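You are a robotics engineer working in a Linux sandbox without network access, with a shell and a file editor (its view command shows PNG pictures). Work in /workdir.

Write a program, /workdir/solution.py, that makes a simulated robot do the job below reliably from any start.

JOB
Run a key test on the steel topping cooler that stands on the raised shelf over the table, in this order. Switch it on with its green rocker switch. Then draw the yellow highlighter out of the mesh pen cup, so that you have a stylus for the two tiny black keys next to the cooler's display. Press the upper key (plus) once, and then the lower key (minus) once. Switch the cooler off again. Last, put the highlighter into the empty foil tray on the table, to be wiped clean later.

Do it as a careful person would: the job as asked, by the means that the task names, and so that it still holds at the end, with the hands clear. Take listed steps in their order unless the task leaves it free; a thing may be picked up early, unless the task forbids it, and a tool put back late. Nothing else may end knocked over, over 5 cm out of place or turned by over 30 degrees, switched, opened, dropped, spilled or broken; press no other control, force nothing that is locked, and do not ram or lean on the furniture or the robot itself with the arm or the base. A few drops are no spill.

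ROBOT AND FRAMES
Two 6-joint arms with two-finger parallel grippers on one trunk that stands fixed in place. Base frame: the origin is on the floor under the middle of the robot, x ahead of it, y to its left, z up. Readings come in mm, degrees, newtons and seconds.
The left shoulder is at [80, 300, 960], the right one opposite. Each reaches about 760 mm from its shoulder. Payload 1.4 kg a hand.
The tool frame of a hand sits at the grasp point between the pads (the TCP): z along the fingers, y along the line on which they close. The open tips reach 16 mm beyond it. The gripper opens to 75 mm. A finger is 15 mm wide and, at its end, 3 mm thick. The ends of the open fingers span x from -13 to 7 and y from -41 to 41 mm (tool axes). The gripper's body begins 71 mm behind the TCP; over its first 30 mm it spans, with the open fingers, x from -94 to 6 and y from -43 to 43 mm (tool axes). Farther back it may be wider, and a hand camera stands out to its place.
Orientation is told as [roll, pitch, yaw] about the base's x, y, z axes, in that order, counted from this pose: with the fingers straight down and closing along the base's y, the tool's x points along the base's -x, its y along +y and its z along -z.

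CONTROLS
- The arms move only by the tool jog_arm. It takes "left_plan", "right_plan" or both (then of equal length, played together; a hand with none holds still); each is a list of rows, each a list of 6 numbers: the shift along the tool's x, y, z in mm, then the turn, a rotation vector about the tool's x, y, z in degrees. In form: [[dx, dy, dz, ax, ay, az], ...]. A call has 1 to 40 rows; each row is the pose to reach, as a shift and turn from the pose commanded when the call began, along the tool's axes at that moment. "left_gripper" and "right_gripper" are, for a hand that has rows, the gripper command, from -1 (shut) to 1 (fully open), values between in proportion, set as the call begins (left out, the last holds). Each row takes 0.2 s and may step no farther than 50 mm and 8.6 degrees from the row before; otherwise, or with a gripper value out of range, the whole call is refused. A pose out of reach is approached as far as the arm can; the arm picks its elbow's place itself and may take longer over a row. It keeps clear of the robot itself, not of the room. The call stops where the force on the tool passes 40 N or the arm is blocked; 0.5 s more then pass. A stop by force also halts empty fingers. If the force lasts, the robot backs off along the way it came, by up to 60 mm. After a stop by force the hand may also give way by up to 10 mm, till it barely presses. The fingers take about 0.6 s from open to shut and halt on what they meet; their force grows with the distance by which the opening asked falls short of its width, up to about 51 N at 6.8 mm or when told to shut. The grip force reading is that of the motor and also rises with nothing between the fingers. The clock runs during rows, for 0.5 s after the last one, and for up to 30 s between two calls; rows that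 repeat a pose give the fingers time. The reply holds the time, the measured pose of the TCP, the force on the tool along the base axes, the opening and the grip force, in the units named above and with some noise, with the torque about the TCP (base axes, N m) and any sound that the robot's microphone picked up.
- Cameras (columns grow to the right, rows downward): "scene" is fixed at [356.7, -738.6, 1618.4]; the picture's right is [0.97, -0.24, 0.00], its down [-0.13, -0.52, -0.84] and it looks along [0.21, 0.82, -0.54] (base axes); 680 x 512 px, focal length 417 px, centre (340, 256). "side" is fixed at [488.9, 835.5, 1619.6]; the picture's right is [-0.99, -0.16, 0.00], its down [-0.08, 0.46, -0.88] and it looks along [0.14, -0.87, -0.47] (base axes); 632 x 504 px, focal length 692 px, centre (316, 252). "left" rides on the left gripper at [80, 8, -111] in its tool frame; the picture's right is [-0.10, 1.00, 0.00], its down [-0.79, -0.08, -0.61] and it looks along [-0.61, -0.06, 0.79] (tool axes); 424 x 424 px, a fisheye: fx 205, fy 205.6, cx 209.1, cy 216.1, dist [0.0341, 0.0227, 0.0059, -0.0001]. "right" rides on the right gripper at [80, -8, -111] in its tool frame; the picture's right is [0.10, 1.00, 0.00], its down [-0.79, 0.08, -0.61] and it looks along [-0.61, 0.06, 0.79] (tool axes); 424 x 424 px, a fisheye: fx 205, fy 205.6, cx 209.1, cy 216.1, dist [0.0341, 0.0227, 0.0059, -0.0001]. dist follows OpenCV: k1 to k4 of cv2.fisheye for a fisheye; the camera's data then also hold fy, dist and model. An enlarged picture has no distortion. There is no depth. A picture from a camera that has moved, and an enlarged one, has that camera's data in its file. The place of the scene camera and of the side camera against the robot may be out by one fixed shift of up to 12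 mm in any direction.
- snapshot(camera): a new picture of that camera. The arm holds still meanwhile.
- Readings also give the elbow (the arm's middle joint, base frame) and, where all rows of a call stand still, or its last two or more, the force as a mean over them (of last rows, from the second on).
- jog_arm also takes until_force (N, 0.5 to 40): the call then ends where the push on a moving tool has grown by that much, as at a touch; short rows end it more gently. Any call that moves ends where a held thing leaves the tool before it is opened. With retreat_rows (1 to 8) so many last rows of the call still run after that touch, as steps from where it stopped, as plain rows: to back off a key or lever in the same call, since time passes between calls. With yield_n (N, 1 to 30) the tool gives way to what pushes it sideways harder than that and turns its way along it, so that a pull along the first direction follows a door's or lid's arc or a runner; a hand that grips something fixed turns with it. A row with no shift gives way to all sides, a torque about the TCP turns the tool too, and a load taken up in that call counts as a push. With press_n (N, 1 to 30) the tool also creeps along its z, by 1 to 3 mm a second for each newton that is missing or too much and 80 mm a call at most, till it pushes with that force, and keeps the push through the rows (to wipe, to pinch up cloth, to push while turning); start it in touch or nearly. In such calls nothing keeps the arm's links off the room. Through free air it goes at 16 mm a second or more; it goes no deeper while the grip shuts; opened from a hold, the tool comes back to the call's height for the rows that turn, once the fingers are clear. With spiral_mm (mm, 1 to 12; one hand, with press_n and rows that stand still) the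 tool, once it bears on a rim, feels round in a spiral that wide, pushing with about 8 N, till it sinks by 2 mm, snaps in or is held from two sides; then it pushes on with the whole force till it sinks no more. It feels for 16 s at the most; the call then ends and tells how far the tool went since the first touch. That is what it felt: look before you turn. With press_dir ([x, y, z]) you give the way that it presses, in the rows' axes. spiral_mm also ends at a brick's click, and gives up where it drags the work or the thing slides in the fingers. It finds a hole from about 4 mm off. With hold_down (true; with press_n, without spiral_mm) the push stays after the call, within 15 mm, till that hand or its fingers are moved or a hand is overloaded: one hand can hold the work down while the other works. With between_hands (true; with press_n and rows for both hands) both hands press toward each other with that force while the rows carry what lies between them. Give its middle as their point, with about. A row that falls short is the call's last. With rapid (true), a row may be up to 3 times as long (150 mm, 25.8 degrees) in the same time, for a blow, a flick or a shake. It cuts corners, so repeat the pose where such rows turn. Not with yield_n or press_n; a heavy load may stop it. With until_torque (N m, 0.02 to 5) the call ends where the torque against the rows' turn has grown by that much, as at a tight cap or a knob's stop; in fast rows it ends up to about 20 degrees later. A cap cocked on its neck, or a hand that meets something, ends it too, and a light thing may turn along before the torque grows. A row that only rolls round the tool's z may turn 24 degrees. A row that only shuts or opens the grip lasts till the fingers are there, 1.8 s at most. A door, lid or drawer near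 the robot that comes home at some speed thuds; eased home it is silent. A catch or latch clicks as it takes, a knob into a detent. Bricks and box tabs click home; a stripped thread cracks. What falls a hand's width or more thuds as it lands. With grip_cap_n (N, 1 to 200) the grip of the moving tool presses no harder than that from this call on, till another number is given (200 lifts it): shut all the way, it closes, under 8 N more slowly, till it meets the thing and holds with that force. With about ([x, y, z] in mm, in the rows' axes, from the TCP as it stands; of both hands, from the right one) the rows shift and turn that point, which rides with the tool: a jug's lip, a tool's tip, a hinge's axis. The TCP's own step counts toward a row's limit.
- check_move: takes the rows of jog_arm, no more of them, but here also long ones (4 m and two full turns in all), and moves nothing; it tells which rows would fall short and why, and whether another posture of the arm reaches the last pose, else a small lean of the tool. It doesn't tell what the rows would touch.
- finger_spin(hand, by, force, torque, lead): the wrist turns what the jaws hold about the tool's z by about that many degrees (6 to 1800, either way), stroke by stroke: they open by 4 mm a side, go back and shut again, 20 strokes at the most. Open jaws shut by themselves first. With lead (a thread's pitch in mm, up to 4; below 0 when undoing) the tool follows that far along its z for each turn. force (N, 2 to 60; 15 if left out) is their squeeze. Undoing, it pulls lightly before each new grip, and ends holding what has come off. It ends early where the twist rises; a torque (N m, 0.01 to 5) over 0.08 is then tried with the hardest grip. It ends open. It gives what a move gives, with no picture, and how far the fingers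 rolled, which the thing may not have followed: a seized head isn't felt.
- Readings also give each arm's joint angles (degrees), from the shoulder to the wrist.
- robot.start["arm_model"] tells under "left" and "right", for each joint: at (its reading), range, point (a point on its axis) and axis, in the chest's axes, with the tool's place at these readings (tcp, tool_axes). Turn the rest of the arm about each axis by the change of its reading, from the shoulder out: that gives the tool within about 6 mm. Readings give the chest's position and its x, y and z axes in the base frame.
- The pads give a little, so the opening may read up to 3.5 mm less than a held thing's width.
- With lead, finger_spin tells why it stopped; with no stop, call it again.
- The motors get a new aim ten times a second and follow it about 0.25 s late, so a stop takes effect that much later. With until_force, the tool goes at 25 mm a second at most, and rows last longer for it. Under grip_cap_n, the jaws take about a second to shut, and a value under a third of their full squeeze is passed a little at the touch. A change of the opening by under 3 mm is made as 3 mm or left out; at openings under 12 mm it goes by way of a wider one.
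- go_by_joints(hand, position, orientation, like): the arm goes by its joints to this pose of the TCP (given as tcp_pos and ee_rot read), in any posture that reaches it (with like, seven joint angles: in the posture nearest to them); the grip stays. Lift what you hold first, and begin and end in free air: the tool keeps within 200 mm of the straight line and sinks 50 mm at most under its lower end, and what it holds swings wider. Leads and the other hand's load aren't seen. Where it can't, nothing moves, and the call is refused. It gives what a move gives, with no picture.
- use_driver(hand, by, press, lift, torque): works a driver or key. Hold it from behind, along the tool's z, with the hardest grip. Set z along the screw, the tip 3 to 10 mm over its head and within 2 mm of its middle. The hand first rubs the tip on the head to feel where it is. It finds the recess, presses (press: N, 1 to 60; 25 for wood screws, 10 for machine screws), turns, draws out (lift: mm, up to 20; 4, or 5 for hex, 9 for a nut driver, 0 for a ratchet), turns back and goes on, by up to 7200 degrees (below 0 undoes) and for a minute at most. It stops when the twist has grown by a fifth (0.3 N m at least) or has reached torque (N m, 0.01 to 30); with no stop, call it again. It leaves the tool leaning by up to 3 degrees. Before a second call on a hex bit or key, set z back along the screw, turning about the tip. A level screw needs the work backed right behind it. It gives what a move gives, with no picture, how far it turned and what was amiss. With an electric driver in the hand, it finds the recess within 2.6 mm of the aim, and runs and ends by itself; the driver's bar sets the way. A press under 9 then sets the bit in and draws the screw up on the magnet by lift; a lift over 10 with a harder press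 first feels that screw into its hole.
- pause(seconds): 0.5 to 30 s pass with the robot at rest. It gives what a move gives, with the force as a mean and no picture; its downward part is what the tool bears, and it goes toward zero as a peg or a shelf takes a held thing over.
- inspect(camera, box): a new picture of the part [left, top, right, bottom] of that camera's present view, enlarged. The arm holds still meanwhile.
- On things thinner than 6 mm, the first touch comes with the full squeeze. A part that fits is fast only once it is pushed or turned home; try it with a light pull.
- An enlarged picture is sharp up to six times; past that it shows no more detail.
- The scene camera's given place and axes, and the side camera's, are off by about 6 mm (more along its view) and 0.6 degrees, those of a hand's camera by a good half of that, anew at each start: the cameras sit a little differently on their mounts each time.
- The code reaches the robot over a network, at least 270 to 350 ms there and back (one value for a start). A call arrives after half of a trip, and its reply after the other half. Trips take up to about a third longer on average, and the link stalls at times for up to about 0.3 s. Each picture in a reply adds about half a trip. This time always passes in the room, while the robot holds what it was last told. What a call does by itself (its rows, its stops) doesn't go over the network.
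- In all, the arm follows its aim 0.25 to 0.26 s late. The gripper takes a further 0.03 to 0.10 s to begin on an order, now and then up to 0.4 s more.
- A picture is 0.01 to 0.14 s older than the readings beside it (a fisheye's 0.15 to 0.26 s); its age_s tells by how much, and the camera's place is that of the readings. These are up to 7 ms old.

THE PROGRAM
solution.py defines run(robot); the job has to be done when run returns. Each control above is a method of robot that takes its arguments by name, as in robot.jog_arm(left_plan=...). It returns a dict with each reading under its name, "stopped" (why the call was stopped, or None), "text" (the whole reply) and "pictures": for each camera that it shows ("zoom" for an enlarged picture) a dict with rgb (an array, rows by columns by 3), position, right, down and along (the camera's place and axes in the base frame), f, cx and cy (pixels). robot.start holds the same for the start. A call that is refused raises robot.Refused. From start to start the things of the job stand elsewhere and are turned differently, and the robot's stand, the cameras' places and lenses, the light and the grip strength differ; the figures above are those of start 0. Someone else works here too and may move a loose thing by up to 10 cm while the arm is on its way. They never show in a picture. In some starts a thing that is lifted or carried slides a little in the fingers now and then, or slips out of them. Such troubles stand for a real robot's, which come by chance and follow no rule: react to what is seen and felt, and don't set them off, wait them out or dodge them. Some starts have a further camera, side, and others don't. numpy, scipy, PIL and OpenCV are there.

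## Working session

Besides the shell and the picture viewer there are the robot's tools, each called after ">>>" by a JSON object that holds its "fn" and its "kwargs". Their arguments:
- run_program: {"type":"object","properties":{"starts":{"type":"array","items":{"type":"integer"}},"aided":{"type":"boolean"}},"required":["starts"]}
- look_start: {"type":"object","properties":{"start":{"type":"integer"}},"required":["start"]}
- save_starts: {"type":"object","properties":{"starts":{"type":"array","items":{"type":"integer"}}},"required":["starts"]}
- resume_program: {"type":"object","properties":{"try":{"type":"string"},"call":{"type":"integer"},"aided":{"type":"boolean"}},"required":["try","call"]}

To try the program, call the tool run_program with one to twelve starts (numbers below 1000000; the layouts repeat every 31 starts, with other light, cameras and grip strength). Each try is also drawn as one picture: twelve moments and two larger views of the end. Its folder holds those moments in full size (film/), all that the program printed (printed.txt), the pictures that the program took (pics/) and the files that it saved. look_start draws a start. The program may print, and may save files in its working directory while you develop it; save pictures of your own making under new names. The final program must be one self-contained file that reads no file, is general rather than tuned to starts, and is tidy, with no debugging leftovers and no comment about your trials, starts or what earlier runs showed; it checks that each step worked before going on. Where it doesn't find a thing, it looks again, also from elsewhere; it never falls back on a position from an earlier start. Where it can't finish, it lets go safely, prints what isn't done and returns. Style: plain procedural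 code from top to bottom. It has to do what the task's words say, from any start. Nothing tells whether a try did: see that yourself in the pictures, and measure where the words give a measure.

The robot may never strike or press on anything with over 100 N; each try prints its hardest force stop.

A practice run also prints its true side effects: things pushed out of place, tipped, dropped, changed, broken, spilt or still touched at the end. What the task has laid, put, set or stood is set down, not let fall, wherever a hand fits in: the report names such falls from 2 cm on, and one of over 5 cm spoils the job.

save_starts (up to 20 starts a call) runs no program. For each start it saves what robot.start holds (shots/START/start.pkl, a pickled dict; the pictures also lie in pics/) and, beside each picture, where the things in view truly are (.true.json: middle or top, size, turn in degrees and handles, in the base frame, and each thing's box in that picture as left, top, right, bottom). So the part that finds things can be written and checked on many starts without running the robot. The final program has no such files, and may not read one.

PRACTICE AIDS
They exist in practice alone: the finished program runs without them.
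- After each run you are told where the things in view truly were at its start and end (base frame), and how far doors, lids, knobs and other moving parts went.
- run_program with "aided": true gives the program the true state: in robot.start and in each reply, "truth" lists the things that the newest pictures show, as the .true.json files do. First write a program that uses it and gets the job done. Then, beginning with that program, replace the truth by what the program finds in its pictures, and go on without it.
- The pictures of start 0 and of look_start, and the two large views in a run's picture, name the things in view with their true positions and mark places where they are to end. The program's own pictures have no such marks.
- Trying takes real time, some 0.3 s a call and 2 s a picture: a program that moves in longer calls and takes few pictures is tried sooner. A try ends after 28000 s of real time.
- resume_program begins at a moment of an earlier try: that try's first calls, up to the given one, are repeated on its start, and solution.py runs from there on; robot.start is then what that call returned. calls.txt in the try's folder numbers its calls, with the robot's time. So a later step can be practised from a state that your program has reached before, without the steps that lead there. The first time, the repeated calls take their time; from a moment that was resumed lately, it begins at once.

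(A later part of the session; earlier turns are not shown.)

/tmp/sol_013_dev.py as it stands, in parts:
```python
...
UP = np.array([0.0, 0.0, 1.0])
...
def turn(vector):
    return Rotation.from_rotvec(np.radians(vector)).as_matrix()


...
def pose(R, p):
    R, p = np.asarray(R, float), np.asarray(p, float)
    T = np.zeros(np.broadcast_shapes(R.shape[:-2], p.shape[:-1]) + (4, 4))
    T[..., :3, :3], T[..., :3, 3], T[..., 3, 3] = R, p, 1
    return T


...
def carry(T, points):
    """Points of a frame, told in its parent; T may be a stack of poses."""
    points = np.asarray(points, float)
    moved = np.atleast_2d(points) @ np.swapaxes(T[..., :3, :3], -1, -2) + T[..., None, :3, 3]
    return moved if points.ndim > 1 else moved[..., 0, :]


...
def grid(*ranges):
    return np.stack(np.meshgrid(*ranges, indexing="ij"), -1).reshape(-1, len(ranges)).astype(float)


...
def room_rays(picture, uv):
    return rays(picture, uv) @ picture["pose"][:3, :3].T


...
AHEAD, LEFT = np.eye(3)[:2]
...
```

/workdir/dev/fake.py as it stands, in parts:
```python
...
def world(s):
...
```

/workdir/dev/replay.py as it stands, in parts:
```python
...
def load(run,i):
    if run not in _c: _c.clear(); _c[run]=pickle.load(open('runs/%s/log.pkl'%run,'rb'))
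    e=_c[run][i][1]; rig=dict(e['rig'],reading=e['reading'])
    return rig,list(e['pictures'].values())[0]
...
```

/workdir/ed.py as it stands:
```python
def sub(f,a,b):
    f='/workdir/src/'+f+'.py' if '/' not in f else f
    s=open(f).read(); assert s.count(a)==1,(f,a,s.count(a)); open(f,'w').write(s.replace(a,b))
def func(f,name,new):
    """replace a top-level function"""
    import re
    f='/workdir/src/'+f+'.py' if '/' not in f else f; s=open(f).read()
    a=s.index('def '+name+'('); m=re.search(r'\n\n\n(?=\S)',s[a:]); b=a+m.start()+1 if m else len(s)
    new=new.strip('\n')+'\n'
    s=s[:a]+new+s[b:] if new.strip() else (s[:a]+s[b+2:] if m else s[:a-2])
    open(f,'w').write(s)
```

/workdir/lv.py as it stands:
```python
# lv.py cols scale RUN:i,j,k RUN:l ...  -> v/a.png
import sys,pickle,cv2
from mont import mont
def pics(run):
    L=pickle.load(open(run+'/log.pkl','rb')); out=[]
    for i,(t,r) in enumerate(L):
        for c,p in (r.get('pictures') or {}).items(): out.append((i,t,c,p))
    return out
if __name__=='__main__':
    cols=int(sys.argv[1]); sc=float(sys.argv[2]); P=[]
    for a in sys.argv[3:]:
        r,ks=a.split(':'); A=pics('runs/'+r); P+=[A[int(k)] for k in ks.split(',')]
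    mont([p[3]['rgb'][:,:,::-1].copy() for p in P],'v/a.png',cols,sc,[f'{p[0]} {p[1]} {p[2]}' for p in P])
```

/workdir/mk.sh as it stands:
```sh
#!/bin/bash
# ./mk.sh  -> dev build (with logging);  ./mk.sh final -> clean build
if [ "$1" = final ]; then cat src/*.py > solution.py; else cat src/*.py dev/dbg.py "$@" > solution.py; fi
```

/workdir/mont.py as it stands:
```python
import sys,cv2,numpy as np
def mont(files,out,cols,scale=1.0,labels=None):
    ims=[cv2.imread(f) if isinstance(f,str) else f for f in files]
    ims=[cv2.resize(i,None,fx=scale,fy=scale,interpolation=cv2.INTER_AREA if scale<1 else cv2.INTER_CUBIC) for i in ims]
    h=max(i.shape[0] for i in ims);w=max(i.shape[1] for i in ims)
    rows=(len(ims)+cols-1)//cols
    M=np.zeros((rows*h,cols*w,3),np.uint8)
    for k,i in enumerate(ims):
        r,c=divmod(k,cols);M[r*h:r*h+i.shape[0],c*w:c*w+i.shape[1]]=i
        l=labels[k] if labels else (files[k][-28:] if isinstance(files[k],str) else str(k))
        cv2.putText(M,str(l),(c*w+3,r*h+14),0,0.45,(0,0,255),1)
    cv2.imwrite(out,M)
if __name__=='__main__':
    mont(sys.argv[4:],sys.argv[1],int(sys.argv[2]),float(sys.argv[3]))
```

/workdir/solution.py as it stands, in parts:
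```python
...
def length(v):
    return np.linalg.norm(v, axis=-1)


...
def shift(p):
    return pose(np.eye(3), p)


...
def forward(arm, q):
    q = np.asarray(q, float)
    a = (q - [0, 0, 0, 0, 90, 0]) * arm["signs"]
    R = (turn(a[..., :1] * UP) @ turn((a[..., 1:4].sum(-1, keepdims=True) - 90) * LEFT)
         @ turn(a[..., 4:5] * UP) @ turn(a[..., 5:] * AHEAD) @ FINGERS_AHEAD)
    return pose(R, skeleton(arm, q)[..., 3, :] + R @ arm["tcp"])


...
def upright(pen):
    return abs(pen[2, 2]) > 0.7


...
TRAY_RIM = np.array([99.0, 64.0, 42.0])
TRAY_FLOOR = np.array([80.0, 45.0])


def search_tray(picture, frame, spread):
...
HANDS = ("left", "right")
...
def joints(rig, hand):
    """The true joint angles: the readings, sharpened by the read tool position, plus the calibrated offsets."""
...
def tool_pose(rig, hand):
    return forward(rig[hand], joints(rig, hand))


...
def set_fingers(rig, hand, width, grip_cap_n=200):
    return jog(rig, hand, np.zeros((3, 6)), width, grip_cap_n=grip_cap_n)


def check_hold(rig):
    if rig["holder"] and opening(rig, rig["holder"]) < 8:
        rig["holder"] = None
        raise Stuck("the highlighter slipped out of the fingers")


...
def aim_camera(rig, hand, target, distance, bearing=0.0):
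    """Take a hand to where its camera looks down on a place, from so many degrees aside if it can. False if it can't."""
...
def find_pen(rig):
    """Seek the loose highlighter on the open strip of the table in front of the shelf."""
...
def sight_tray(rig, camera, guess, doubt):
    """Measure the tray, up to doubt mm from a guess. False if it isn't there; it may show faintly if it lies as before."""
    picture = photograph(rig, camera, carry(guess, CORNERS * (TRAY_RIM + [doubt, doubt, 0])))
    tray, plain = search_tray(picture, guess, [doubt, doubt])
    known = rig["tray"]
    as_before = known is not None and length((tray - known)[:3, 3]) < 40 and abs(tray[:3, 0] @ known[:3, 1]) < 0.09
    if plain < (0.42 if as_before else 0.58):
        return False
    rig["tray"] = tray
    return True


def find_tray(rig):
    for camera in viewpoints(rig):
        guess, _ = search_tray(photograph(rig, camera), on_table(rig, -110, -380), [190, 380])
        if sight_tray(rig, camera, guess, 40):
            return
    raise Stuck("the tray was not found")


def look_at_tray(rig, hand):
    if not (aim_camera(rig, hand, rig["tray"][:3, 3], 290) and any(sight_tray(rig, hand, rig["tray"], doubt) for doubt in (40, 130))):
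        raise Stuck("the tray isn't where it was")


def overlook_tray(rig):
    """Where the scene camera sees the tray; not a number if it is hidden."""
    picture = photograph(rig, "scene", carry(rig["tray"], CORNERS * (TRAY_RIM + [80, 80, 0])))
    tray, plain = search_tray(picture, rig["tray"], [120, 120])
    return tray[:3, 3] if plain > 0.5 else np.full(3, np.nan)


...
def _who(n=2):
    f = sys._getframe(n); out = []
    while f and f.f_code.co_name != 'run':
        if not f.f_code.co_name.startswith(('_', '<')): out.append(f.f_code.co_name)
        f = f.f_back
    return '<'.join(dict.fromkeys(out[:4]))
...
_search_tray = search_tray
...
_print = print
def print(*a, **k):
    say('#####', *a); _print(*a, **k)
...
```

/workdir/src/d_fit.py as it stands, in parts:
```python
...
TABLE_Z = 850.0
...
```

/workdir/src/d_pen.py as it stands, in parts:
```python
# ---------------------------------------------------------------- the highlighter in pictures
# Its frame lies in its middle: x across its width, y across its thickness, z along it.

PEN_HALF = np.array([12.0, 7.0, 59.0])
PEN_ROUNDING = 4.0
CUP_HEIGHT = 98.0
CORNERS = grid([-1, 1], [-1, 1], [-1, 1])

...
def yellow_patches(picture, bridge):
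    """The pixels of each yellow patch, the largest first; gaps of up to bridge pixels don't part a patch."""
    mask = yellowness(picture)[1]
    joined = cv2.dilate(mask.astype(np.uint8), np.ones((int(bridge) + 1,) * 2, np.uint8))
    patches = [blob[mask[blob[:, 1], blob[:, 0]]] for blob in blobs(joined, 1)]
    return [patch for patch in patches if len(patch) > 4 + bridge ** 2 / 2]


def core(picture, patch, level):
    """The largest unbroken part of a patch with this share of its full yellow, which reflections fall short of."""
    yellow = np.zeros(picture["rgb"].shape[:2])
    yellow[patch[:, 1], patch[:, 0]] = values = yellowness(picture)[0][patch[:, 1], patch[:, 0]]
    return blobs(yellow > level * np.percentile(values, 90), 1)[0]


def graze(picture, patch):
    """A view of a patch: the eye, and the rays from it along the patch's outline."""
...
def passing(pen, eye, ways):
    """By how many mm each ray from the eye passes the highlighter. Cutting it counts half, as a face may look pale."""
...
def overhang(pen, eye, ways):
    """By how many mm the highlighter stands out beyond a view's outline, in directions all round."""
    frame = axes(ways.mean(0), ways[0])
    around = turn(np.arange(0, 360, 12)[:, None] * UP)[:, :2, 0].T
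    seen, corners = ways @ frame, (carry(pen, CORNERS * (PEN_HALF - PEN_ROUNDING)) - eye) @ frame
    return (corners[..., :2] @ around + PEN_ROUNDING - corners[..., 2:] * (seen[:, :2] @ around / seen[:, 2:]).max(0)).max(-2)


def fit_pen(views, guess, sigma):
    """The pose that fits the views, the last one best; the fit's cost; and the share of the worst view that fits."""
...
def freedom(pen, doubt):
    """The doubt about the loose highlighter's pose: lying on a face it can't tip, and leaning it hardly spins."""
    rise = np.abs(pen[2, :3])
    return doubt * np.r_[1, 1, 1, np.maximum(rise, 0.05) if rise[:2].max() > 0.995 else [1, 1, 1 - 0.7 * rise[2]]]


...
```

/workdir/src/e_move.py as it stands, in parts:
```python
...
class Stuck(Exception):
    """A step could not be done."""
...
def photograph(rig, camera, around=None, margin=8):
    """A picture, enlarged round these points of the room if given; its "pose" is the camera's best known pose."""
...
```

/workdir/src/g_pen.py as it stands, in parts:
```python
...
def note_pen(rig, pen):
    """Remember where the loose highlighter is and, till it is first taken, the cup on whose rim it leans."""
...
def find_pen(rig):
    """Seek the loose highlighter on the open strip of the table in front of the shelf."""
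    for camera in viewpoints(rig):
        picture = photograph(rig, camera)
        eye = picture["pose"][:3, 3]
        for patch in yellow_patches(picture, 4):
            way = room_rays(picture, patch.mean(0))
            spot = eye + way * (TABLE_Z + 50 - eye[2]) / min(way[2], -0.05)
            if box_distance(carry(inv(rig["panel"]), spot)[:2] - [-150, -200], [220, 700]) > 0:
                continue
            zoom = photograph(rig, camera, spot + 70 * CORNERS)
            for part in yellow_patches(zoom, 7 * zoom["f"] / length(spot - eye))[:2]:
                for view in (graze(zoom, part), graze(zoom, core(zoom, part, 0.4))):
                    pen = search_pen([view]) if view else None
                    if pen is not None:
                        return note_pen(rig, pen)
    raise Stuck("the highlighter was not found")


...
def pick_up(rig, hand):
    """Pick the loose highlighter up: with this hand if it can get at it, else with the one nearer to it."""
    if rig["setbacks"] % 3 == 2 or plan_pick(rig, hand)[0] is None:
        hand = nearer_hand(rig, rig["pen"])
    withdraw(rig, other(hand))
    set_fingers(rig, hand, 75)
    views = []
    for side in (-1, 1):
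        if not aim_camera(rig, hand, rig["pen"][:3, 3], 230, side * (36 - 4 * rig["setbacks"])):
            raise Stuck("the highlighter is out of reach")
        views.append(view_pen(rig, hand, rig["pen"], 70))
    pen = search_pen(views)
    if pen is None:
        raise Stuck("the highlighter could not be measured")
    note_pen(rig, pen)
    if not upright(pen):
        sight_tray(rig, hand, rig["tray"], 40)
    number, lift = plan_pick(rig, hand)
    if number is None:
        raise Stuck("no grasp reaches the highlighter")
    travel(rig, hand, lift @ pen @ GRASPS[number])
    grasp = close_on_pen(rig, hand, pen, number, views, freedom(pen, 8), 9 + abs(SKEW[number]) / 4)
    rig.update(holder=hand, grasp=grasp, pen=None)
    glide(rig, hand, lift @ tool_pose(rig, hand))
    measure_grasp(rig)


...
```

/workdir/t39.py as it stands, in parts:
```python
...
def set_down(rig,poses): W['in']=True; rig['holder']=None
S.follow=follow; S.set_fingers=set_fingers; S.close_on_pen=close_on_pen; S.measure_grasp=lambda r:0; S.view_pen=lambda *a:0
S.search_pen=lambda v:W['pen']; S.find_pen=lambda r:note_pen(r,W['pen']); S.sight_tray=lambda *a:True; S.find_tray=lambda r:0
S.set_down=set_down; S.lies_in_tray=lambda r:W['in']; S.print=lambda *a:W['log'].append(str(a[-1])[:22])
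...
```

>>> {"fn": "save_starts", "kwargs": {"starts": [1000,1001,1002,1003,1004,1005,1006,1007,1008,1009,1010,1011,1012,1013,1014,1015,1016,1017,1018,1019]}}

```text
shots/1000: start.pkl, pics/000_scene.true.json, pics/000_right.true.json, pics/000_left.true.json, pics/000_side.true.json
shots/1001: start.pkl, pics/000_scene.true.json, pics/000_right.true.json, pics/000_left.true.json, pics/000_side.true.json
shots/1002: start.pkl, pics/000_scene.true.json, pics/000_right.true.json, pics/000_left.true.json, pics/000_side.true.json
shots/1003: start.pkl, pics/000_scene.true.json, pics/000_right.true.json, pics/000_left.true.json, pics/000_side.true.json
shots/1004: start.pkl, pics/000_scene.true.json, pics/000_right.true.json, pics/000_left.true.json, pics/000_side.true.json
shots/1005: start.pkl, pics/000_scene.true.json, pics/000_right.true.json, pics/000_left.true.json, pics/000_side.true.json
shots/1006: start.pkl, pics/000_scene.true.json, pics/000_right.true.json, pics/000_left.true.json, pics/000_side.true.json
shots/1007: start.pkl, pics/000_scene.true.json, pics/000_right.true.json, pics/000_left.true.json, pics/000_side.true.json
shots/1008: start.pkl, pics/000_scene.true.json, pics/000_right.true.json, pics/000_left.true.json, pics/000_side.true.json
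shots/1009: start.pkl, pics/000_scene.true.json, pics/000_right.true.json, pics/000_left.true.json, pics/000_side.true.json
shots/1010: start.pkl, pics/000_scene.true.json, pics/000_right.true.json, pics/000_left.true.json, pics/000_side.true.json
shots/1011: start.pkl, pics/000_scene.true.json, pics/000_right.true.json, pics/000_left.true.json, pics/000_side.true.json
shots/1012: start.pkl, pics/000_scene.true.json, pics/000_right.true.json, pics/000_left.true.json, pics/000_side.true.json
shots/1013: start.pkl, pics/000_scene.true.json, pics/000_right.true.json, pics/000_left.true.json, pics/000_side.true.json
shots/1014: start.pkl, pics/000_scene.true.json, pics/000_right.true.json, pics/000_left.true.json, pics/000_side.true.json
shots/1015: start.pkl, pics/000_scene.true.json, pics/000_right.true.json, pics/000_left.true.json, pics/000_side.true.json
shots/1016: start.pkl, pics/000_scene.true.json, pics/000_right.true.json, pics/000_left.true.json, pics/000_side.true.json
shots/1017: start.pkl, pics/000_scene.true.json, pics/000_right.true.json, pics/000_left.true.json, pics/000_side.true.json
shots/1018: start.pkl, pics/000_scene.true.json, pics/000_right.true.json, pics/000_left.true.json, pics/000_side.true.json
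shots/1019: start.pkl, pics/000_scene.true.json, pics/000_right.true.json, pics/000_left.true.json, pics/000_side.true.json
```

```bash
cd /workdir; cat > t41.py <<'E'
from dev.fake import *
import solution as S
class Cam:
    Refused=Exception
    def __init__(s,st): s.start=st
    def snapshot(s,camera): return dict(text='',pictures={camera:s.start['pictures'][camera]})
    def inspect(s,camera,box):
        p=s.start['pictures'][camera]; k=3
        rgb=cv2.resize(p['rgb'][box[1]:box[3],box[0]:box[2]],None,fx=k,fy=k,interpolation=cv2.INTER_CUBIC)
        return dict(text='',pictures={'zoom':dict(p,rgb=rgb,f=p['f']*k,cx=(p['cx']-box[0])*k,cy=(p['cy']-box[1])*k)})
for s in map(int,sys.argv[1:]):
    o=[]
    for cam in ('scene','side'):
        rig=world(s); st=rig['robot'].start
        if cam not in st['pictures']: continue
        rig['robot']=Cam(st); S.viewpoints=lambda rig:[cam]; true=rig['pen']; tt=rig['tray']; rig['tray']=None
        try: find_pen(rig); e=length((rig['pen']-true)[:3,3]); o.append('%s pen %.0f%s%s'%(cam,e,'' if upright(rig['pen']) else ' LYING',' !!!!' if e>50 else ''))
        except Stuck: o.append(cam+' pen -')
        try: find_tray(rig); e=length((rig['tray']-tt)[:3,3]); o.append('tray %.0f%s |'%(e,' !!!!' if e>40 else ''))
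        except Stuck: o.append('tray - |')
    S._print(s,*o,flush=True)
E
python3 t41.py $(seq 0 29) > /tmp/a.txt 2>&1 & python3 t41.py $(seq 30 39) $(seq 1000 1019) > /tmp/b.txt 2>&1; wait; cat /tmp/a.txt /tmp/b.txt
```

```text
0 scene pen 20 tray - | side pen 16 tray 21 |
1 scene pen 9 tray 4 | side pen 2 tray 3 |
2 scene pen 9 tray - | side pen 19 tray 18 |
3 scene pen 11 tray 14 | side pen 15 tray 17 |
4 scene pen 20 tray 16 | side pen 53 LYING !!!! tray 11 |
5 scene pen 33 tray - | side pen 7 tray 11 |
6 scene pen 11 tray 13 | side pen 67 LYING !!!! tray 7 |
7 scene pen 6 tray 7 | side pen 11 tray 11 |
8 scene pen 9 tray 13 | side pen 6 tray 9 |
9 scene pen 15 tray 19 | side pen 6 tray - |
10 scene pen 13 tray - | side pen 23 tray 7 |
11 scene pen 40 tray - | side pen 13 tray 13 |
12 scene pen 4 tray - | side pen 9 tray 13 |
13 scene pen 7 tray - | side pen 12 tray - |
14 scene pen 7 tray 3 | side pen 4 tray 10 |
15 scene pen 52 LYING !!!! tray 12 | side pen 9 tray - |
16 scene pen 15 tray - | side pen 6 tray 10 |
17 scene pen 21 tray - | side pen 8 tray 9 |
18 scene pen 21 tray 21 | side pen 6 tray 3 |
19 scene pen 20 tray - | side pen 13 tray - |
20 scene pen 6 tray 4 | side pen 28 tray - |
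21 scene pen 53 LYING !!!! tray 16 | side pen 14 tray 6 |
22 scene pen 11 tray 14 | side pen 7 tray 2 |
23 scene pen 9 tray 11 | side pen 20 tray 68 !!!! |
24 scene pen 16 tray - | side pen 10 tray 10 |
25 scene pen 10 tray 10 | side pen 19 tray 20 |
26 scene pen 6 tray 51 !!!! | side pen 4 tray 7 |
27 scene pen 7 tray 9 | side pen 10 tray - |
28 scene pen 16 tray 14 | side pen 29 tray 11 |
29 scene pen 21 tray - | side pen 8 tray - |
30 scene pen 12 tray 19 | side pen 8 tray 5 |
31 scene pen 4 tray 4 | side pen 5 tray 5 |
32 scene pen 21 tray 18 | side pen 5 tray 10 |
33 scene pen 62 LYING !!!! tray 18 | side pen 16 tray - |
34 scene pen 6 tray 9 | side pen 11 tray 11 |
35 scene pen 19 tray - | side pen 57 LYING !!!! tray 10 |
36 scene pen 7 tray 10 | side pen 45 LYING tray 4 |
37 scene pen 10 tray 8 | side pen 14 tray 12 |
38 scene pen 29 tray 28 | side pen 10 tray 11 |
39 scene pen 6 tray 8 | side pen 17 tray 13 |
1000 scene pen 8 tray 5 | side pen 39 LYING tray 13 |
1001 scene pen 36 tray - | side pen 43 LYING tray - |
1002 scene pen 8 tray 4 | side pen 14 tray 12 |
1003 scene pen 28 tray - | side pen 16 tray 9 |
1004 scene pen 4 tray 3 | side pen 15 LYING tray 10 |
1005 scene pen 15 tray - | side pen 7 tray - |
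1006 scene pen 16 tray 36 | side pen 15 tray 20 |
1007 scene pen 11 tray 5 | side pen 13 tray 10 |
1008 scene pen 27 tray 33 | side pen 5 tray 7 |
1009 scene pen 15 tray 11 | side pen 12 tray - |
1010 scene pen 12 tray 14 | side pen 10 tray - |
1011 scene pen 12 tray - | side pen 4 tray - |
1012 scene pen 13 tray 13 | side pen 4 tray 2 |
1013 scene pen 10 tray 9 | side pen 62 LYING !!!! tray - |
1014 scene pen 17 tray 16 | side pen 6 tray 3 |
1015 scene pen 5 tray 7 | side pen 10 tray 12 |
1016 scene pen 14 tray 10 | side pen 14 tray 13 |
1017 scene pen 12 tray 7 | side pen 10 tray 11 |
1018 scene pen 10 tray 44 !!!! | side pen 4 tray 23 |
1019 scene pen 7 tray 8 | side pen 31 LYING tray 5 |
```

```bash
cd /workdir && cat > e2.py <<'E'
from ed import *
func('d_pen','search_pen','''def loose_view(picture, patch, pen):
    """A view of the loose highlighter: of its whole patch if it stands behind the cup's mesh, else of the core."""
    return graze(picture, patch if upright(pen) else core(picture, patch, 0.4))


def search_pen(sightings, in_cup):
    """The pose of the highlighter that shows as these patches of pictures, and its views; None if no rest fits."""
    yaws = turn(np.arange(0, 360, 10)[:, None] * UP)
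    guesses = []
    for height, R in CUP_RESTS + ([] if in_cup else OTHER_RESTS):
        views = [loose_view(picture, patch, R) for picture, patch in sightings]
        if all(views):
            places = [eye + ways.mean(0) * abs((TABLE_Z + height - eye[2]) / ways[:, 2].mean()) for eye, ways in views]
            places = np.mean(places, 0) + grid(range(-18, 19, 6), range(-18, 19, 6), [0])
            poses = pose(yaws[:, None] @ R, places).reshape(-1, 4, 4)
            misses = sum(np.abs(overhang(poses, *view)).mean(1) for view in views)
            guesses.append((misses.min(), poses[misses.argmin()], views))
    guesses.sort(key=lambda guess: guess[0])
    fits = [fit_pen(views, T, freedom(T, 5 * len(views))) + (views,) for _, T, views in guesses[:3]]
    for pen, _, share, views in sorted(fits, key=lambda fit: fit[1]):
        if share > 0.55:
            return pen, views
    return None
''')
sub('d_pen','CORNERS = grid','''CUP_RESTS = [(64, turn(17 * LEFT)), (54, turn(35 * AHEAD))]
OTHER_RESTS = [(7, turn(90 * AHEAD)), (12, turn(90 * LEFT)), (28, turn(68 * AHEAD)), (49, turn(90 * AHEAD))]
CORNERS = grid''')
sub('d_pen','z along it.\n','z along it.\n# A rest is a way in which it can lean or lie: the height of its middle over the table, and its orientation.\n')
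sub('g_pen','''                for view in (graze(zoom, part), graze(zoom, core(zoom, part, 0.4))):
                    pen = search_pen([view]) if view else None
                    if pen is not None:
                        return note_pen(rig, pen)
''','''                found = search_pen([(zoom, part)], rig["grasp"] is None)
                if found:
                    return note_pen(rig, found[0])
''')
func('g_pen','view_pen','''def sight_pen(rig, hand, guess, doubt):
    """A picture from a hand's camera and the highlighter's patch in it, if it lies within doubt mm of the guess."""
    picture = photograph(rig, hand, carry(guess, CORNERS * (PEN_HALF + doubt / 2)))
    eye = picture["pose"][:3, 3]
    patches = [patch for patch in yellow_patches(picture, 7 * picture["f"] / length(guess[:3, 3] - eye))
               if passing(guess, eye, room_rays(picture, patch.mean(0, keepdims=True)))[0] < doubt]
    if not patches:
        raise Stuck("the highlighter isn't where it was")
    return picture, np.concatenate([patch for patch in patches if len(patch) > 0.1 * len(patches[0])])


def view_pen(rig, hand, guess, doubt):
    picture, patch = sight_pen(rig, hand, guess, doubt)
    view = graze(picture, core(picture, patch, 0)) if rig["holder"] else loose_view(picture, patch, guess)
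    if not view:
        raise Stuck("the highlighter doesn't show plainly")
    return view
''')
sub('g_pen','''    views = []
''','''    sightings = []
''')
sub('g_pen','''        views.append(view_pen(rig, hand, rig["pen"], 70))
    pen = search_pen(views)
    if pen is None:
        raise Stuck("the highlighter could not be measured")
''','''        sightings.append(sight_pen(rig, hand, rig["pen"], 70))
    found = search_pen(sightings, rig["grasp"] is None)
    if not found:
        raise Stuck("the highlighter could not be measured")
    pen, views = found
''')
E
python3 e2.py; ./mk.sh; sed -i "s/S.search_pen=lambda v:W\['pen'\]/S.sight_pen=lambda *a:0; S.overlook_tray=lambda r:UP; S.search_pen=lambda *a:(W['pen'],0)/" t39.py
python3 t41.py $(seq 0 29) > /tmp/a.txt 2>&1 & python3 t41.py $(seq 30 39) $(seq 1000 1019) > /tmp/b.txt 2>&1; wait; cat /tmp/a.txt /tmp/b.txt | grep -oE "pen [-0-9]+|Error.*" | sort -k2 -n | uniq -c | tr -s ' \n' ' '; for f in runs/015_*/trace.txt; do echo $f; grep -A1 -E "pic.*(find_tray|sight_tray|overlook)" $f | grep -v '^--' | paste - - | sed -E 's/ +pic [0-9]+ (\w+) (\w+).*tray (\[[^]]*\]).*\] /\1 \2 \3 /' | tr -s ' ' | tr '\n' ';'; echo; done
```

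```text
 1 pen 2 8 pen 4 4 pen 5 10 pen 6 9 pen 7 5 pen 8 7 pen 9 11 pen 10 7 pen 11 6 pen 12 5 pen 13 5 pen 14 7 pen 15 7 pen 16 3 pen 17 1 pen 18 3 pen 19 5 pen 20 4 pen 21 1 pen 23 2 pen 27 3 pen 28 2 pen 29 1 pen 33 2 pen 36 1 pen 40 runs/015_start44/trace.txt
scene find_tray [ 500.4 -330.4 -76.9] 0.84;scene sight_tray [ 501.9 -330.1 -76.9] 0.89;scene overlook_tray [ 500.4 -330.4 -76.9] 0.80;right sight_tray [ 497.7 -317.1 -78.4] 0.56;scene overlook_tray [ 501.9 -328.5 -76.9] 0.78;right sight_tray [ 503.3 -322.1 -78.4] 0.70;
runs/015_start48/trace.txt
scene find_tray [ 671.7 -271.9 -12.8] 0.73;scene sight_tray [ 671.7 -271.9 -12.8] 0.78;scene overlook_tray [ 670.3 -271.6 -11.3] 0.49;right sight_tray [ 657.2 -277. -9.8] 0.69;scene overlook_tray [ 670.4 -272. -11.3] 0.77;right sight_tray [ 667.8 -277.3 -9.8] 0.70;
runs/015_start49/trace.txt
scene find_tray [ 591.3 -166.1 -26.3] 0.78;scene sight_tray [ 591.3 -166.1 -27.8] 0.78;scene overlook_tray [ 590.6 -167.5 -26.3] 0.69;left sight_tray [ 585.2 -168. -27.8] 0.77;scene overlook_tray [ 591.3 -166.1 -27.8] 0.70;right sight_tray [ 577.8 -162.7 -26.3] 0.49;
runs/015_start50/trace.txt
scene find_tray [ 577.2 -330.7 -32.3] 0.80;scene sight_tray [ 579.8 -332.2 -30.8] 0.85;scene overlook_tray [ 579.3 -330.2 -30.8] 0.84;right sight_tray [ 562.9 -339.3 -32.3] 0.59;scene overlook_tray [ 578.1 -329.4 -32.3] 0.83;right sight_tray [ 569.6 -340.1 -33.8] 0.51;
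runs/015_start51/trace.txt
scene find_tray [ 578.2 -337.4 -86.4] 0.74;scene sight_tray [ 581.1 -335.7 -86.4] 0.86;scene overlook_tray [ 581.1 -335.7 -86.4] 0.82;right sight_tray [ 579.5 -334.3 -86.4] 0.69;scene overlook_tray [ 581.1 -337.2 -87.9] 0.74;right sight_tray [ 585.7 -336.9 -86.4] 0.76;
runs/015_start53/trace.txt
scene find_tray [673.2 281.4 -27.6] 0.74;scene sight_tray [672.4 280.1 -30.6] 0.85;
runs/015_start55/trace.txt
scene find_tray [565.4 267.1 30.3] 0.78;scene sight_tray [566.1 265.8 28.8] 0.87;scene overlook_tray [568.7 267.3 28.8] 0.86;left sight_tray [559.8 255.5 28.8] 0.66;scene overlook_tray [567.4 266.5 28.8] 0.85;left sight_tray [570.4 257.9 28.8] 0.75;
runs/015_start57/trace.txt
scene find_tray [ 609.1 -141.2 4.4] 0.62;scene sight_tray [ 609.3 -144.2 4.4] 0.73;scene overlook_tray [ 607.6 -141.3 4.4] 0.73;right sight_tray [ 604. -153.6 4.4] 0.66;scene overlook_tray [ 607.7 -142.8 4.4] 0.73;right sight_tray [ 614.3 -151. 5.9] 0.65;
runs/015_start58/trace.txt
scene find_tray [672.5 233.2 124.4] 0.77;scene sight_tray [673.3 231.9 124.4] 0.83;
runs/015_start60/trace.txt
scene find_tray [ 551.8 -269.2 36.3] 0.67;scene sight_tray [ 547.6 -268.5 34.8] 0.82;scene overlook_tray [ 548.9 -267.6 34.8] 0.76;right sight_tray [ 542.4 -279.4 34.8] 0.53;scene overlook_tray [ 549.7 -268.8 34.8] 0.82;right sight_tray [ 547.8 -279.3 34.8] 0.69;
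runs/015_start61/trace.txt
scene find_tray [626.8 275.8 116.7] 0.51;scene sight_tray [627.5 274.5 116.7] 0.68;scene overlook_tray [571. 377.8 163.2] 0.49;left sight_tray [617.9 282.9 118.2] 0.64;scene overlook_tray [628.8 278.5 118.2] 0.56;left sight_tray [625.5 275.1 118.2] 0.66;
runs/015_start62/trace.txt
scene find_tray [ 688.3 -113.1 22.9] 0.65;scene sight_tray [ 685.6 -114.2 22.9] 0.84;scene overlook_tray [ 687.5 -115. 22.9] 0.82;right sight_tray [ 678.2 -123.8 22.9] 0.70;scene overlook_tray [ 687.5 -115. 22.9] 0.84;right sight_tray [ 681.8 -120.7 22.9] 0.74;
```

```bash
cd /workdir && cat > t42.py <<'E'
from dev.replay import *
import solution as S
for run in sys.argv[1:]:
    for i,(t,e) in enumerate(log(run)):
        cam=list(e['pictures'])[0]
        if t=='sight_tray' and cam in HANDS:
            rig,p=load(run,i)
            S._print(run,i,cam,' '.join('%.2f'%S._search_tray(p,shift(dz*UP)@rig['tray'],[40,40])[1] for dz in range(-24,25,6)),flush=True)
E
python3 t42.py 015_start{44,48,49,50,51} > /tmp/a.txt & python3 t42.py 015_start{55,57,60,61,62} > /tmp/b.txt; wait; cat /tmp/a.txt /tmp/b.txt
```

```text
015_start44 91 right 0.52 0.53 0.56 0.57 0.56 0.55 0.48 0.31 0.29
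015_start44 94 right 0.54 0.62 0.67 0.72 0.70 0.57 0.34 0.37 0.37
015_start48 93 right 0.41 0.47 0.62 0.69 0.69 0.68 0.65 0.58 0.27
015_start48 96 right 0.39 0.39 0.35 0.57 0.70 0.68 0.61 0.51 0.39
015_start49 84 left 0.38 0.47 0.50 0.69 0.77 0.77 0.75 0.64 0.22
015_start49 87 right 0.32 0.34 0.36 0.51 0.49 0.33 0.30 0.20 0.21
015_start50 98 right 0.50 0.51 0.49 0.54 0.59 0.59 0.59 0.55 0.45
015_start50 101 right 0.41 0.41 0.41 0.42 0.51 0.52 0.51 0.39 0.29
015_start51 86 right 0.49 0.55 0.64 0.68 0.69 0.67 0.54 0.45 0.49
015_start51 89 right 0.50 0.54 0.65 0.75 0.76 0.73 0.53 0.41 0.34
015_start55 83 left 0.58 0.54 0.49 0.62 0.66 0.65 0.60 0.60 0.55
015_start55 86 left 0.50 0.52 0.58 0.64 0.75 0.74 0.71 0.57 0.53
015_start57 89 right 0.60 0.60 0.64 0.67 0.66 0.64 0.64 0.52 0.33
015_start57 92 right 0.54 0.62 0.64 0.62 0.65 0.61 0.54 0.49 0.41
015_start60 95 right 0.53 0.54 0.53 0.53 0.53 0.51 0.46 0.38 0.29
015_start60 98 right 0.47 0.55 0.56 0.67 0.69 0.66 0.54 0.35 0.31
015_start61 101 left 0.44 0.53 0.61 0.64 0.64 0.61 0.51 0.48 0.47
015_start61 104 left 0.35 0.44 0.53 0.63 0.66 0.58 0.43 0.28 0.30
015_start62 102 right 0.45 0.60 0.69 0.71 0.70 0.63 0.62 0.48 0.24
015_start62 105 right 0.53 0.47 0.58 0.75 0.74 0.70 0.53 0.37 0.29
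```

```bash
cd /workdir && python3 lv.py 4 0.7 015_start44:91 015_start49:87 015_start50:101 015_start60:95
```

```text
(no output)
```

View /workdir/v/a.png

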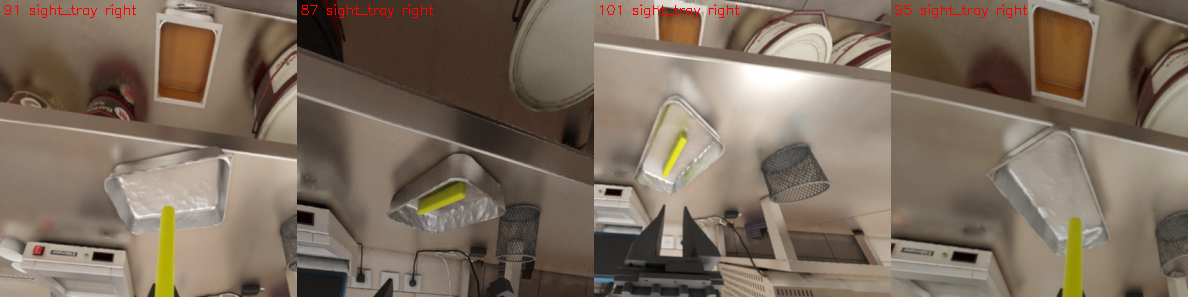

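```bash
cd /workdir && python3 - <<'E'
from ed import *
sub('i_tray','(0.42 if as_before else 0.58)','(0.36 if as_before else PLAIN_RIM)')
sub('i_tray','if plain > 0.5 else','if plain > PLAIN_RIM else')
sub('d_tray','TRAY_FLOOR = np.array([80.0, 45.0])\n','TRAY_FLOOR = np.array([80.0, 45.0])\nPLAIN_RIM = 0.58\n')
func('i_tray','look_at_tray','''def look_at_tray(rig, hand):
    aimed = aim_camera(rig, hand, rig["tray"][:3, 3], 290, (0, -24, 24)[rig["setbacks"] % 3])
    if not (aimed and any(sight_tray(rig, hand, rig["tray"], doubt) for doubt in (40, 130))):
        raise Stuck("the tray isn't where it was")
''')
E
cat > dev/e7.py <<'E'

# ---- dev only: open the fingers on the way to exercise the recovery
_follow2 = follow
DROP = dict(n=0, at=None)
def follow(rig, hand, postures, *a, **k):
    if DROP['at'] is None:
        DROP['rnd'] = np.random.default_rng(int(abs(sum(rig['robot'].start['left_tcp_pos'])) * 10) + 1); DROP['at'] = DROP['rnd'].integers(1, 3); DROP['left'] = 2
    far = length(forward(rig[hand], postures[-1])[:3, 3] - tool_pose(rig, hand)[:3, 3]) > 90
    if rig['holder'] == hand and far and DROP['left'] and not rig['setbacks']:
        DROP['n'] += 1
        if DROP['n'] >= DROP['at']:
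            DROP['left'] -= 1; DROP['n'] = 0; DROP['at'] = DROP['rnd'].integers(1, 3)
            q = joints(rig, hand)
            _follow2(rig, hand, [q + (postures[0] - q) * DROP['rnd'].uniform(0.2, 0.9)] if len(postures) < 3 else postures[:len(postures) * 2 // 3])
            set_fingers(rig, hand, 40); set_fingers(rig, hand, 0); print('(test drop in', _who(), ')'); check_hold(rig)
    _follow2(rig, hand, postures, *a, **k)
E
./mk.sh dev/e7.py && python3 -c "import solution"
```

```text
(no output)
```

>>> {"fn": "run_program", "kwargs": {"starts": [53,58,2,1,12,16], "aided": true}}

```text
start 53: the program ran to its end; ended at 330 s after 161 calls; force stops 0; side effects: highlighter on the floor; highlighter was dropped, not set down; picture: runs/017_start53/film.png
truly, at the start (base frame, mm): topping cooler power switch middle [419.0, 685.0, 1250.0], turned to -7.0 degrees (shut -7.0, open 7.0); highlighter middle [475.0, 335.0, 914.0], turned 44.0 degrees; topping cooler warmer key middle [438.0, 661.0, 1210.0], slid to -0.0 (shut 0.0, open 2.0); topping cooler colder key middle [438.0, 661.0, 1191.0], slid to -0.0 (shut 0.0, open 2.0); foil tray middle [667.0, 259.0, 871.0], turned 150.0 degrees; mesh pen cup middle [483.0, 346.0, 899.0], turned 44.0 degrees
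truly, at the end (base frame, mm): topping cooler power switch middle [419.0, 685.0, 1250.0], turned to 7.0 degrees (shut -7.0, open 7.0); highlighter middle [369.0, 166.0, 7.0], turned -139.0 degrees; topping cooler warmer key middle [438.0, 661.0, 1210.0], slid to -0.0 (shut 0.0, open 2.0); topping cooler colder key middle [438.0, 661.0, 1191.0], slid to -0.0 (shut 0.0, open 2.0); foil tray middle [667.0, 259.0, 871.0], turned 150.0 degrees; mesh pen cup middle [483.0, 345.0, 899.0], turned 44.0 degrees; pan divider bar middle [383.0, 693.0, 1115.0], turned 44.0 degrees
truly, parts that move: topping cooler power switch turns from -7 (shut) to 7 (open) degrees: -7 at the start, -7 to 7 on the way, 7 at the end; topping cooler warmer key slides from 0 (shut) to 2 (open) mm: -0 at the start, -0 to -0 on the way, -0 at the end; topping cooler colder key slides from 0 (shut) to 2 (open) mm: -0 at the start, -0 to -0 on the way, -0 at the end; desk fan speed dial turns from 0 (shut) to 180 (open) degrees: 0 at the start, 0 to 0 on the way, 0 at the end; tape roll turns from 0 (shut) to 360 (open) degrees: -0 at the start, -0 to -0 on the way, -0 at the end; tray sealer power switch turns from -7 (shut) to 7 (open) degrees: -7 at the start, -7 to -7 on the way, -7 at the end
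(test drop in travel<press<press_key<attempt )
Setback: the highlighter slipped out of the fingers
Setback: the highlighter isn't where it was
Setback: the highlighter isn't where it was
Setback: the highlighter was not found
Setback: the highlighter isn't where it was
Setback: the highlighter isn't where it was
Setback: the highlighter isn't where it was
Setback: the highlighter was not found
Not done: press plus, press minus, switch the cooler off, put the highlighter into the tray, take the hands away

start 58: the program ran to its end; ended at 704 s after 392 calls; force stops 0; side effects: none; picture: runs/017_start58/film.png
truly, at the start (base frame, mm): topping cooler power switch middle [473.0, 654.0, 1250.0], turned to -7.0 degrees (shut -7.0, open 7.0); highlighter middle [498.0, 300.0, 914.0], turned 39.0 degrees; topping cooler warmer key middle [490.0, 628.0, 1210.0], slid to -0.0 (shut 0.0, open 2.0); topping cooler colder key middle [490.0, 628.0, 1191.0], slid to -0.0 (shut 0.0, open 2.0); foil tray middle [660.0, 223.0, 871.0], turned -56.0 degrees; mesh pen cup middle [507.0, 310.0, 899.0], turned 39.0 degrees; pan divider bar middle [437.0, 665.0, 1115.0], turned 39.0 degrees
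truly, at the end (base frame, mm): topping cooler power switch middle [473.0, 654.0, 1250.0], turned to -7.0 degrees (shut -7.0, open 7.0); highlighter middle [707.0, 244.0, 861.0], turned -139.0 degrees; topping cooler warmer key middle [490.0, 628.0, 1210.0], slid to -0.0 (shut 0.0, open 2.0); topping cooler colder key middle [490.0, 628.0, 1191.0], slid to -0.0 (shut 0.0, open 2.0); foil tray middle [682.0, 235.0, 871.0], turned -51.0 degrees; mesh pen cup middle [506.0, 308.0, 899.0], turned 39.0 degrees; pan divider bar middle [437.0, 665.0, 1115.0], turned 39.0 degrees; spice shaker middle [605.0, 606.0, 1415.0], turned -13.0 degrees
truly, parts that move: topping cooler power switch turns from -7 (shut) to 7 (open) degrees: -7 at the start, -7 to 7 on the way, -7 at the end; topping cooler warmer key slides from 0 (shut) to 2 (open) mm: -0 at the start, -0 to 2 on the way, -0 at the end; topping cooler colder key slides from 0 (shut) to 2 (open) mm: -0 at the start, -0 to 2 on the way, -0 at the end; desk fan speed dial turns from 0 (shut) to 180 (open) degrees: 0 at the start, 0 to 0 on the way, 0 at the end; tape roll turns from 0 (shut) to 360 (open) degrees: -0 at the start, -0 to -0 on the way, -0 at the end; tray sealer power switch turns from -7 (shut) to 7 (open) degrees: -7 at the start, -7 to -7 on the way, -7 at the end
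(test drop in travel<press<press_key<attempt )
Setback: the highlighter slipped out of the fingers
Setback: the highlighter doesn't sit square in the fingers
(test drop in travel<hover<put_in_tray<attempt )
Setback: the highlighter slipped out of the fingers
Setback: the highlighter isn't where it was
Setback: the highlighter isn't where it was
Setback: the highlighter isn't where it was
Setback: the highlighter isn't where it was
Setback: something is in the fingers' way

start 2: the program ran to its end; ended at 637 s after 376 calls; force stops 0; side effects: highlighter on the floor; picture: runs/017_start2/film.png
truly, at the start (base frame, mm): topping cooler power switch middle [779.0, 166.0, 1250.0], turned to -7.0 degrees (shut -7.0, open 7.0); highlighter middle [555.0, -109.0, 914.0], turned -4.0 degrees; topping cooler warmer key middle [774.0, 136.0, 1210.0], slid to -0.0 (shut 0.0, open 2.0); topping cooler colder key middle [774.0, 136.0, 1191.0], slid to -0.0 (shut 0.0, open 2.0); foil tray middle [575.0, -382.0, 871.0], turned 62.0 degrees; mesh pen cup middle [568.0, -108.0, 899.0], turned -4.0 degrees; pan divider bar middle [760.0, 198.0, 1115.0], turned -4.0 degrees
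truly, at the end (base frame, mm): topping cooler power switch middle [779.0, 166.0, 1250.0], turned to -7.0 degrees (shut -7.0, open 7.0); highlighter middle [264.0, -42.0, 37.0], turned 98.0 degrees; topping cooler warmer key middle [774.0, 136.0, 1210.0], slid to -0.0 (shut 0.0, open 2.0); topping cooler colder key middle [774.0, 136.0, 1191.0], slid to -0.0 (shut 0.0, open 2.0); foil tray middle [575.0, -382.0, 871.0], turned 62.0 degrees; pan divider bar middle [760.0, 198.0, 1115.0], turned -4.0 degrees; mesh pen cup middle [609.0, -97.0, 899.0], turned 1.0 degrees
truly, parts that move: topping cooler power switch turns from -7 (shut) to 7 (open) degrees: -7 at the start, -7 to 7 on the way, -7 at the end; topping cooler warmer key slides from 0 (shut) to 2 (open) mm: -0 at the start, -0 to 2 on the way, -0 at the end; topping cooler colder key slides from 0 (shut) to 2 (open) mm: -0 at the start, -0 to 2 on the way, -0 at the end; desk fan speed dial turns from 0 (shut) to 180 (open) degrees: 0 at the start, 0 to 0 on the way, 0 at the end; tape roll turns from 0 (shut) to 360 (open) degrees: -0 at the start, -0 to -0 on the way, -0 at the end; tray sealer power switch turns from -7 (shut) to 7 (open) degrees: -7 at the start, -7 to -7 on the way, -7 at the end
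(test drop in glide<pick_up<take_stylus<switch )
Setback: the highlighter slipped out of the fingers
Setback: the highlighter has moved
(test drop in travel<hand_over<put_in_tray<attempt )
Setback: the highlighter slipped out of the fingers
Setback: the highlighter isn't where it was
Setback: the highlighter isn't where it was
Setback: the highlighter was not found
Setback: the highlighter isn't where it was
Setback: the highlighter isn't where it was
Setback: the highlighter isn't where it was
Setback: the highlighter was not found
Not done: put the highlighter into the tray, take the hands away

start 1: the program ran to its end; ended at 987 s after 696 calls; force stops 2, the hardest at 54 N; side effects: none; picture: runs/017_start1/film.png
truly, at the start (base frame, mm): topping cooler power switch middle [752.0, -408.0, 1250.0], turned to -7.0 degrees (shut -7.0, open 7.0); highlighter middle [401.0, -456.0, 914.0], turned -48.0 degrees; topping cooler warmer key middle [728.0, -426.0, 1210.0], slid to -0.0 (shut 0.0, open 2.0); topping cooler colder key middle [728.0, -426.0, 1191.0], slid to -0.0 (shut 0.0, open 2.0); foil tray middle [232.0, -586.0, 871.0], turned -153.0 degrees; mesh pen cup middle [411.0, -464.0, 899.0], turned -48.0 degrees; pan divider bar middle [761.0, -372.0, 1115.0], turned -47.0 degrees; power adaptor middle [675.0, -651.0, 865.0], turned -33.0 degrees; pail lid middle [509.0, -408.0, 458.0], turned -126.0 degrees
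truly, at the end (base frame, mm): topping cooler power switch middle [752.0, -408.0, 1250.0], turned to -7.0 degrees (shut -7.0, open 7.0); highlighter middle [215.0, -587.0, 866.0], turned -20.0 degrees; topping cooler warmer key middle [728.0, -426.0, 1210.0], slid to -0.0 (shut 0.0, open 2.0); topping cooler colder key middle [728.0, -426.0, 1191.0], slid to -0.0 (shut 0.0, open 2.0); foil tray middle [250.0, -584.0, 871.0], turned -153.0 degrees; mesh pen cup middle [410.0, -462.0, 899.0], turned -47.0 degrees; pan divider bar middle [761.0, -372.0, 1115.0], turned -47.0 degrees
truly, parts that move: topping cooler power switch turns from -7 (shut) to 7 (open) degrees: -7 at the start, -7 to 7 on the way, -7 at the end; topping cooler warmer key slides from 0 (shut) to 2 (open) mm: -0 at the start, -0 to 2 on the way, -0 at the end; topping cooler colder key slides from 0 (shut) to 2 (open) mm: -0 at the start, -0 to 2 on the way, -0 at the end; tape roll turns from 0 (shut) to 360 (open) degrees: -0 at the start, -0 to -0 on the way, -0 at the end
(test drop in glide<pick_up<take_stylus<attempt )
Setback: the highlighter slipped out of the fingers
(test drop in travel<press<press_key<attempt )
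Setback: the highlighter slipped out of the fingers
Setback: the arm was stopped
Setback: the fingers missed the highlighter
Setback: the key didn't click
Setback: the key didn't click
Setback: the rocker didn't flip
Setback: the rocker didn't flip

start 12: the program ran to its end; ended at 406 s after 230 calls; force stops 0; side effects: none; picture: runs/017_start12/film.png
truly, at the start (base frame, mm): topping cooler power switch middle [756.0, 280.0, 1250.0], turned to -7.0 degrees (shut -7.0, open 7.0); highlighter middle [564.0, -18.0, 914.0], turned 2.0 degrees; topping cooler warmer key middle [754.0, 250.0, 1210.0], slid to -0.0 (shut 0.0, open 2.0); topping cooler colder key middle [754.0, 250.0, 1191.0], slid to -0.0 (shut 0.0, open 2.0); foil tray middle [601.0, -242.0, 871.0], turned 50.0 degrees; mesh pen cup middle [577.0, -15.0, 899.0], turned 2.0 degrees; pan divider bar middle [734.0, 310.0, 1115.0], turned 2.0 degrees
truly, at the end (base frame, mm): topping cooler power switch middle [756.0, 280.0, 1250.0], turned to 7.0 degrees (shut -7.0, open 7.0); highlighter middle [851.0, -205.0, 857.0], turned 51.0 degrees; topping cooler warmer key middle [754.0, 250.0, 1210.0], slid to -0.0 (shut 0.0, open 2.0); topping cooler colder key middle [754.0, 250.0, 1191.0], slid to -0.0 (shut 0.0, open 2.0); foil tray middle [601.0, -242.0, 871.0], turned 50.0 degrees; pan divider bar middle [734.0, 310.0, 1115.0], turned 2.0 degrees; mesh pen cup middle [581.0, -38.0, 899.0], turned -6.0 degrees
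truly, parts that move: topping cooler power switch turns from -7 (shut) to 7 (open) degrees: -7 at the start, -7 to 7 on the way, 7 at the end; topping cooler warmer key slides from 0 (shut) to 2 (open) mm: -0 at the start, -0 to -0 on the way, -0 at the end; topping cooler colder key slides from 0 (shut) to 2 (open) mm: -0 at the start, -0 to -0 on the way, -0 at the end; tape roll turns from 0 (shut) to 360 (open) degrees: -0 at the start, -0 to -0 on the way, -0 at the end; tray sealer head turns from 0 (shut) to 62 (open) degrees: -0 at the start, -0 to -0 on the way, -0 at the end; tray sealer power switch turns from -7 (shut) to 7 (open) degrees: -7 at the start, -7 to -7 on the way, -7 at the end
(test drop in glide<pick_up<take_stylus<attempt )
Setback: the highlighter slipped out of the fingers
(test drop in travel<press<press_key<attempt )
Setback: the highlighter slipped out of the fingers
Setback: no grasp reaches the highlighter
Setback: no grasp reaches the highlighter
Setback: no grasp reaches the highlighter
Setback: no grasp reaches the highlighter
Setback: no grasp reaches the highlighter
Setback: no grasp reaches the highlighter
Setback: no grasp reaches the highlighter
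Not done: press plus, press minus, switch the cooler off, put the highlighter into the tray, take the hands away

start 16: the program ran to its end; ended at 617 s after 281 calls; force stops 0; side effects: highlighter on the floor; picture: runs/017_start16/film.png
truly, at the start (base frame, mm): topping cooler power switch middle [783.0, 376.0, 1250.0], turned to -7.0 degrees (shut -7.0, open 7.0); highlighter middle [564.0, 97.0, 914.0], turned -3.0 degrees; topping cooler colder key middle [778.0, 346.0, 1191.0], slid to -0.0 (shut 0.0, open 2.0); foil tray middle [530.0, -204.0, 871.0], turned -109.0 degrees; mesh pen cup middle [577.0, 99.0, 899.0], turned -3.0 degrees; tray sealer power switch middle [674.0, -543.0, 891.0], turned to -7.0 degrees (shut -7.0, open 7.0); pan divider bar middle [764.0, 408.0, 1115.0], turned -3.0 degrees
truly, at the end (base frame, mm): topping cooler power switch middle [783.0, 376.0, 1250.0], turned to 6.9 degrees (shut -7.0, open 7.0); highlighter middle [77.0, 286.0, 7.0], turned 63.0 degrees; topping cooler warmer key middle [778.0, 346.0, 1210.0], slid to -0.0 (shut 0.0, open 2.0); topping cooler colder key middle [778.0, 346.0, 1191.0], slid to -0.0 (shut 0.0, open 2.0); foil tray middle [530.0, -204.0, 871.0], turned -109.0 degrees; pan divider bar middle [764.0, 408.0, 1115.0], turned -3.0 degrees; mesh pen cup middle [576.0, 97.0, 899.0], turned -4.0 degrees
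truly, parts that move: topping cooler power switch turns from -7 (shut) to 7 (open) degrees: -7 at the start, -7 to 7 on the way, 6.9 at the end; topping cooler colder key slides from 0 (shut) to 2 (open) mm: -0 at the start, -0 to -0 on the way, -0 at the end; tray sealer power switch turns from -7 (shut) to 7 (open) degrees: -7 at the start, -7 to -7 on the way, -7 at the end; topping cooler warmer key slides from 0 (shut) to 2 (open) mm: -0 at the start, -0 to -0 on the way, -0 at the end; desk fan speed dial turns from 0 (shut) to 180 (open) degrees: 0 at the start, 0 to 0 on the way, 0 at the end; tape roll turns from 0 (shut) to 360 (open) degrees: -0 at the start, -0 to -0 on the way, -0 at the end
(test drop in travel<press<press_key<attempt )
Setback: the highlighter slipped out of the fingers
Setback: the highlighter was not found
Setback: the highlighter was not found
Setback: the highlighter was not found
Setback: the highlighter was not found
Setback: the highlighter was not found
Setback: the highlighter was not found
Setback: the highlighter was not found
Not done: press plus, press minus, switch the cooler off, put the highlighter into the tray, take the hands away
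```

```bash
cd /workdir && ./mk.sh; tr() { awk '/test drop/{n++} n>='$2 runs/017_start$1/trace.txt | sed -E 's/ spring.*//; s/<attempt//' | /usr/bin/tr -s ' ' | cut -c1-150 | head -$3; }; for s in 53 16 12 2 1 58; do grep -B3 "test drop" runs/017_start$s/trace.txt | grep " q " | sed -E 's/ miss.*//' ; done; tr 2 1 42
```

```text
  [165s] left follow<glide<pick_up<take_stylus q [ 41.  39.  51.  44. 121.  27.]
  [115s] left follow<glide<pick_up<take_stylus q [ 49.  43.  57.  18. 128.  17.]
  [157s] right follow<glide<pick_up<take_stylus q [-17.  -7. 106.  42. 111.  25.]bash: /usr/bin/tr: No such file or directory
```

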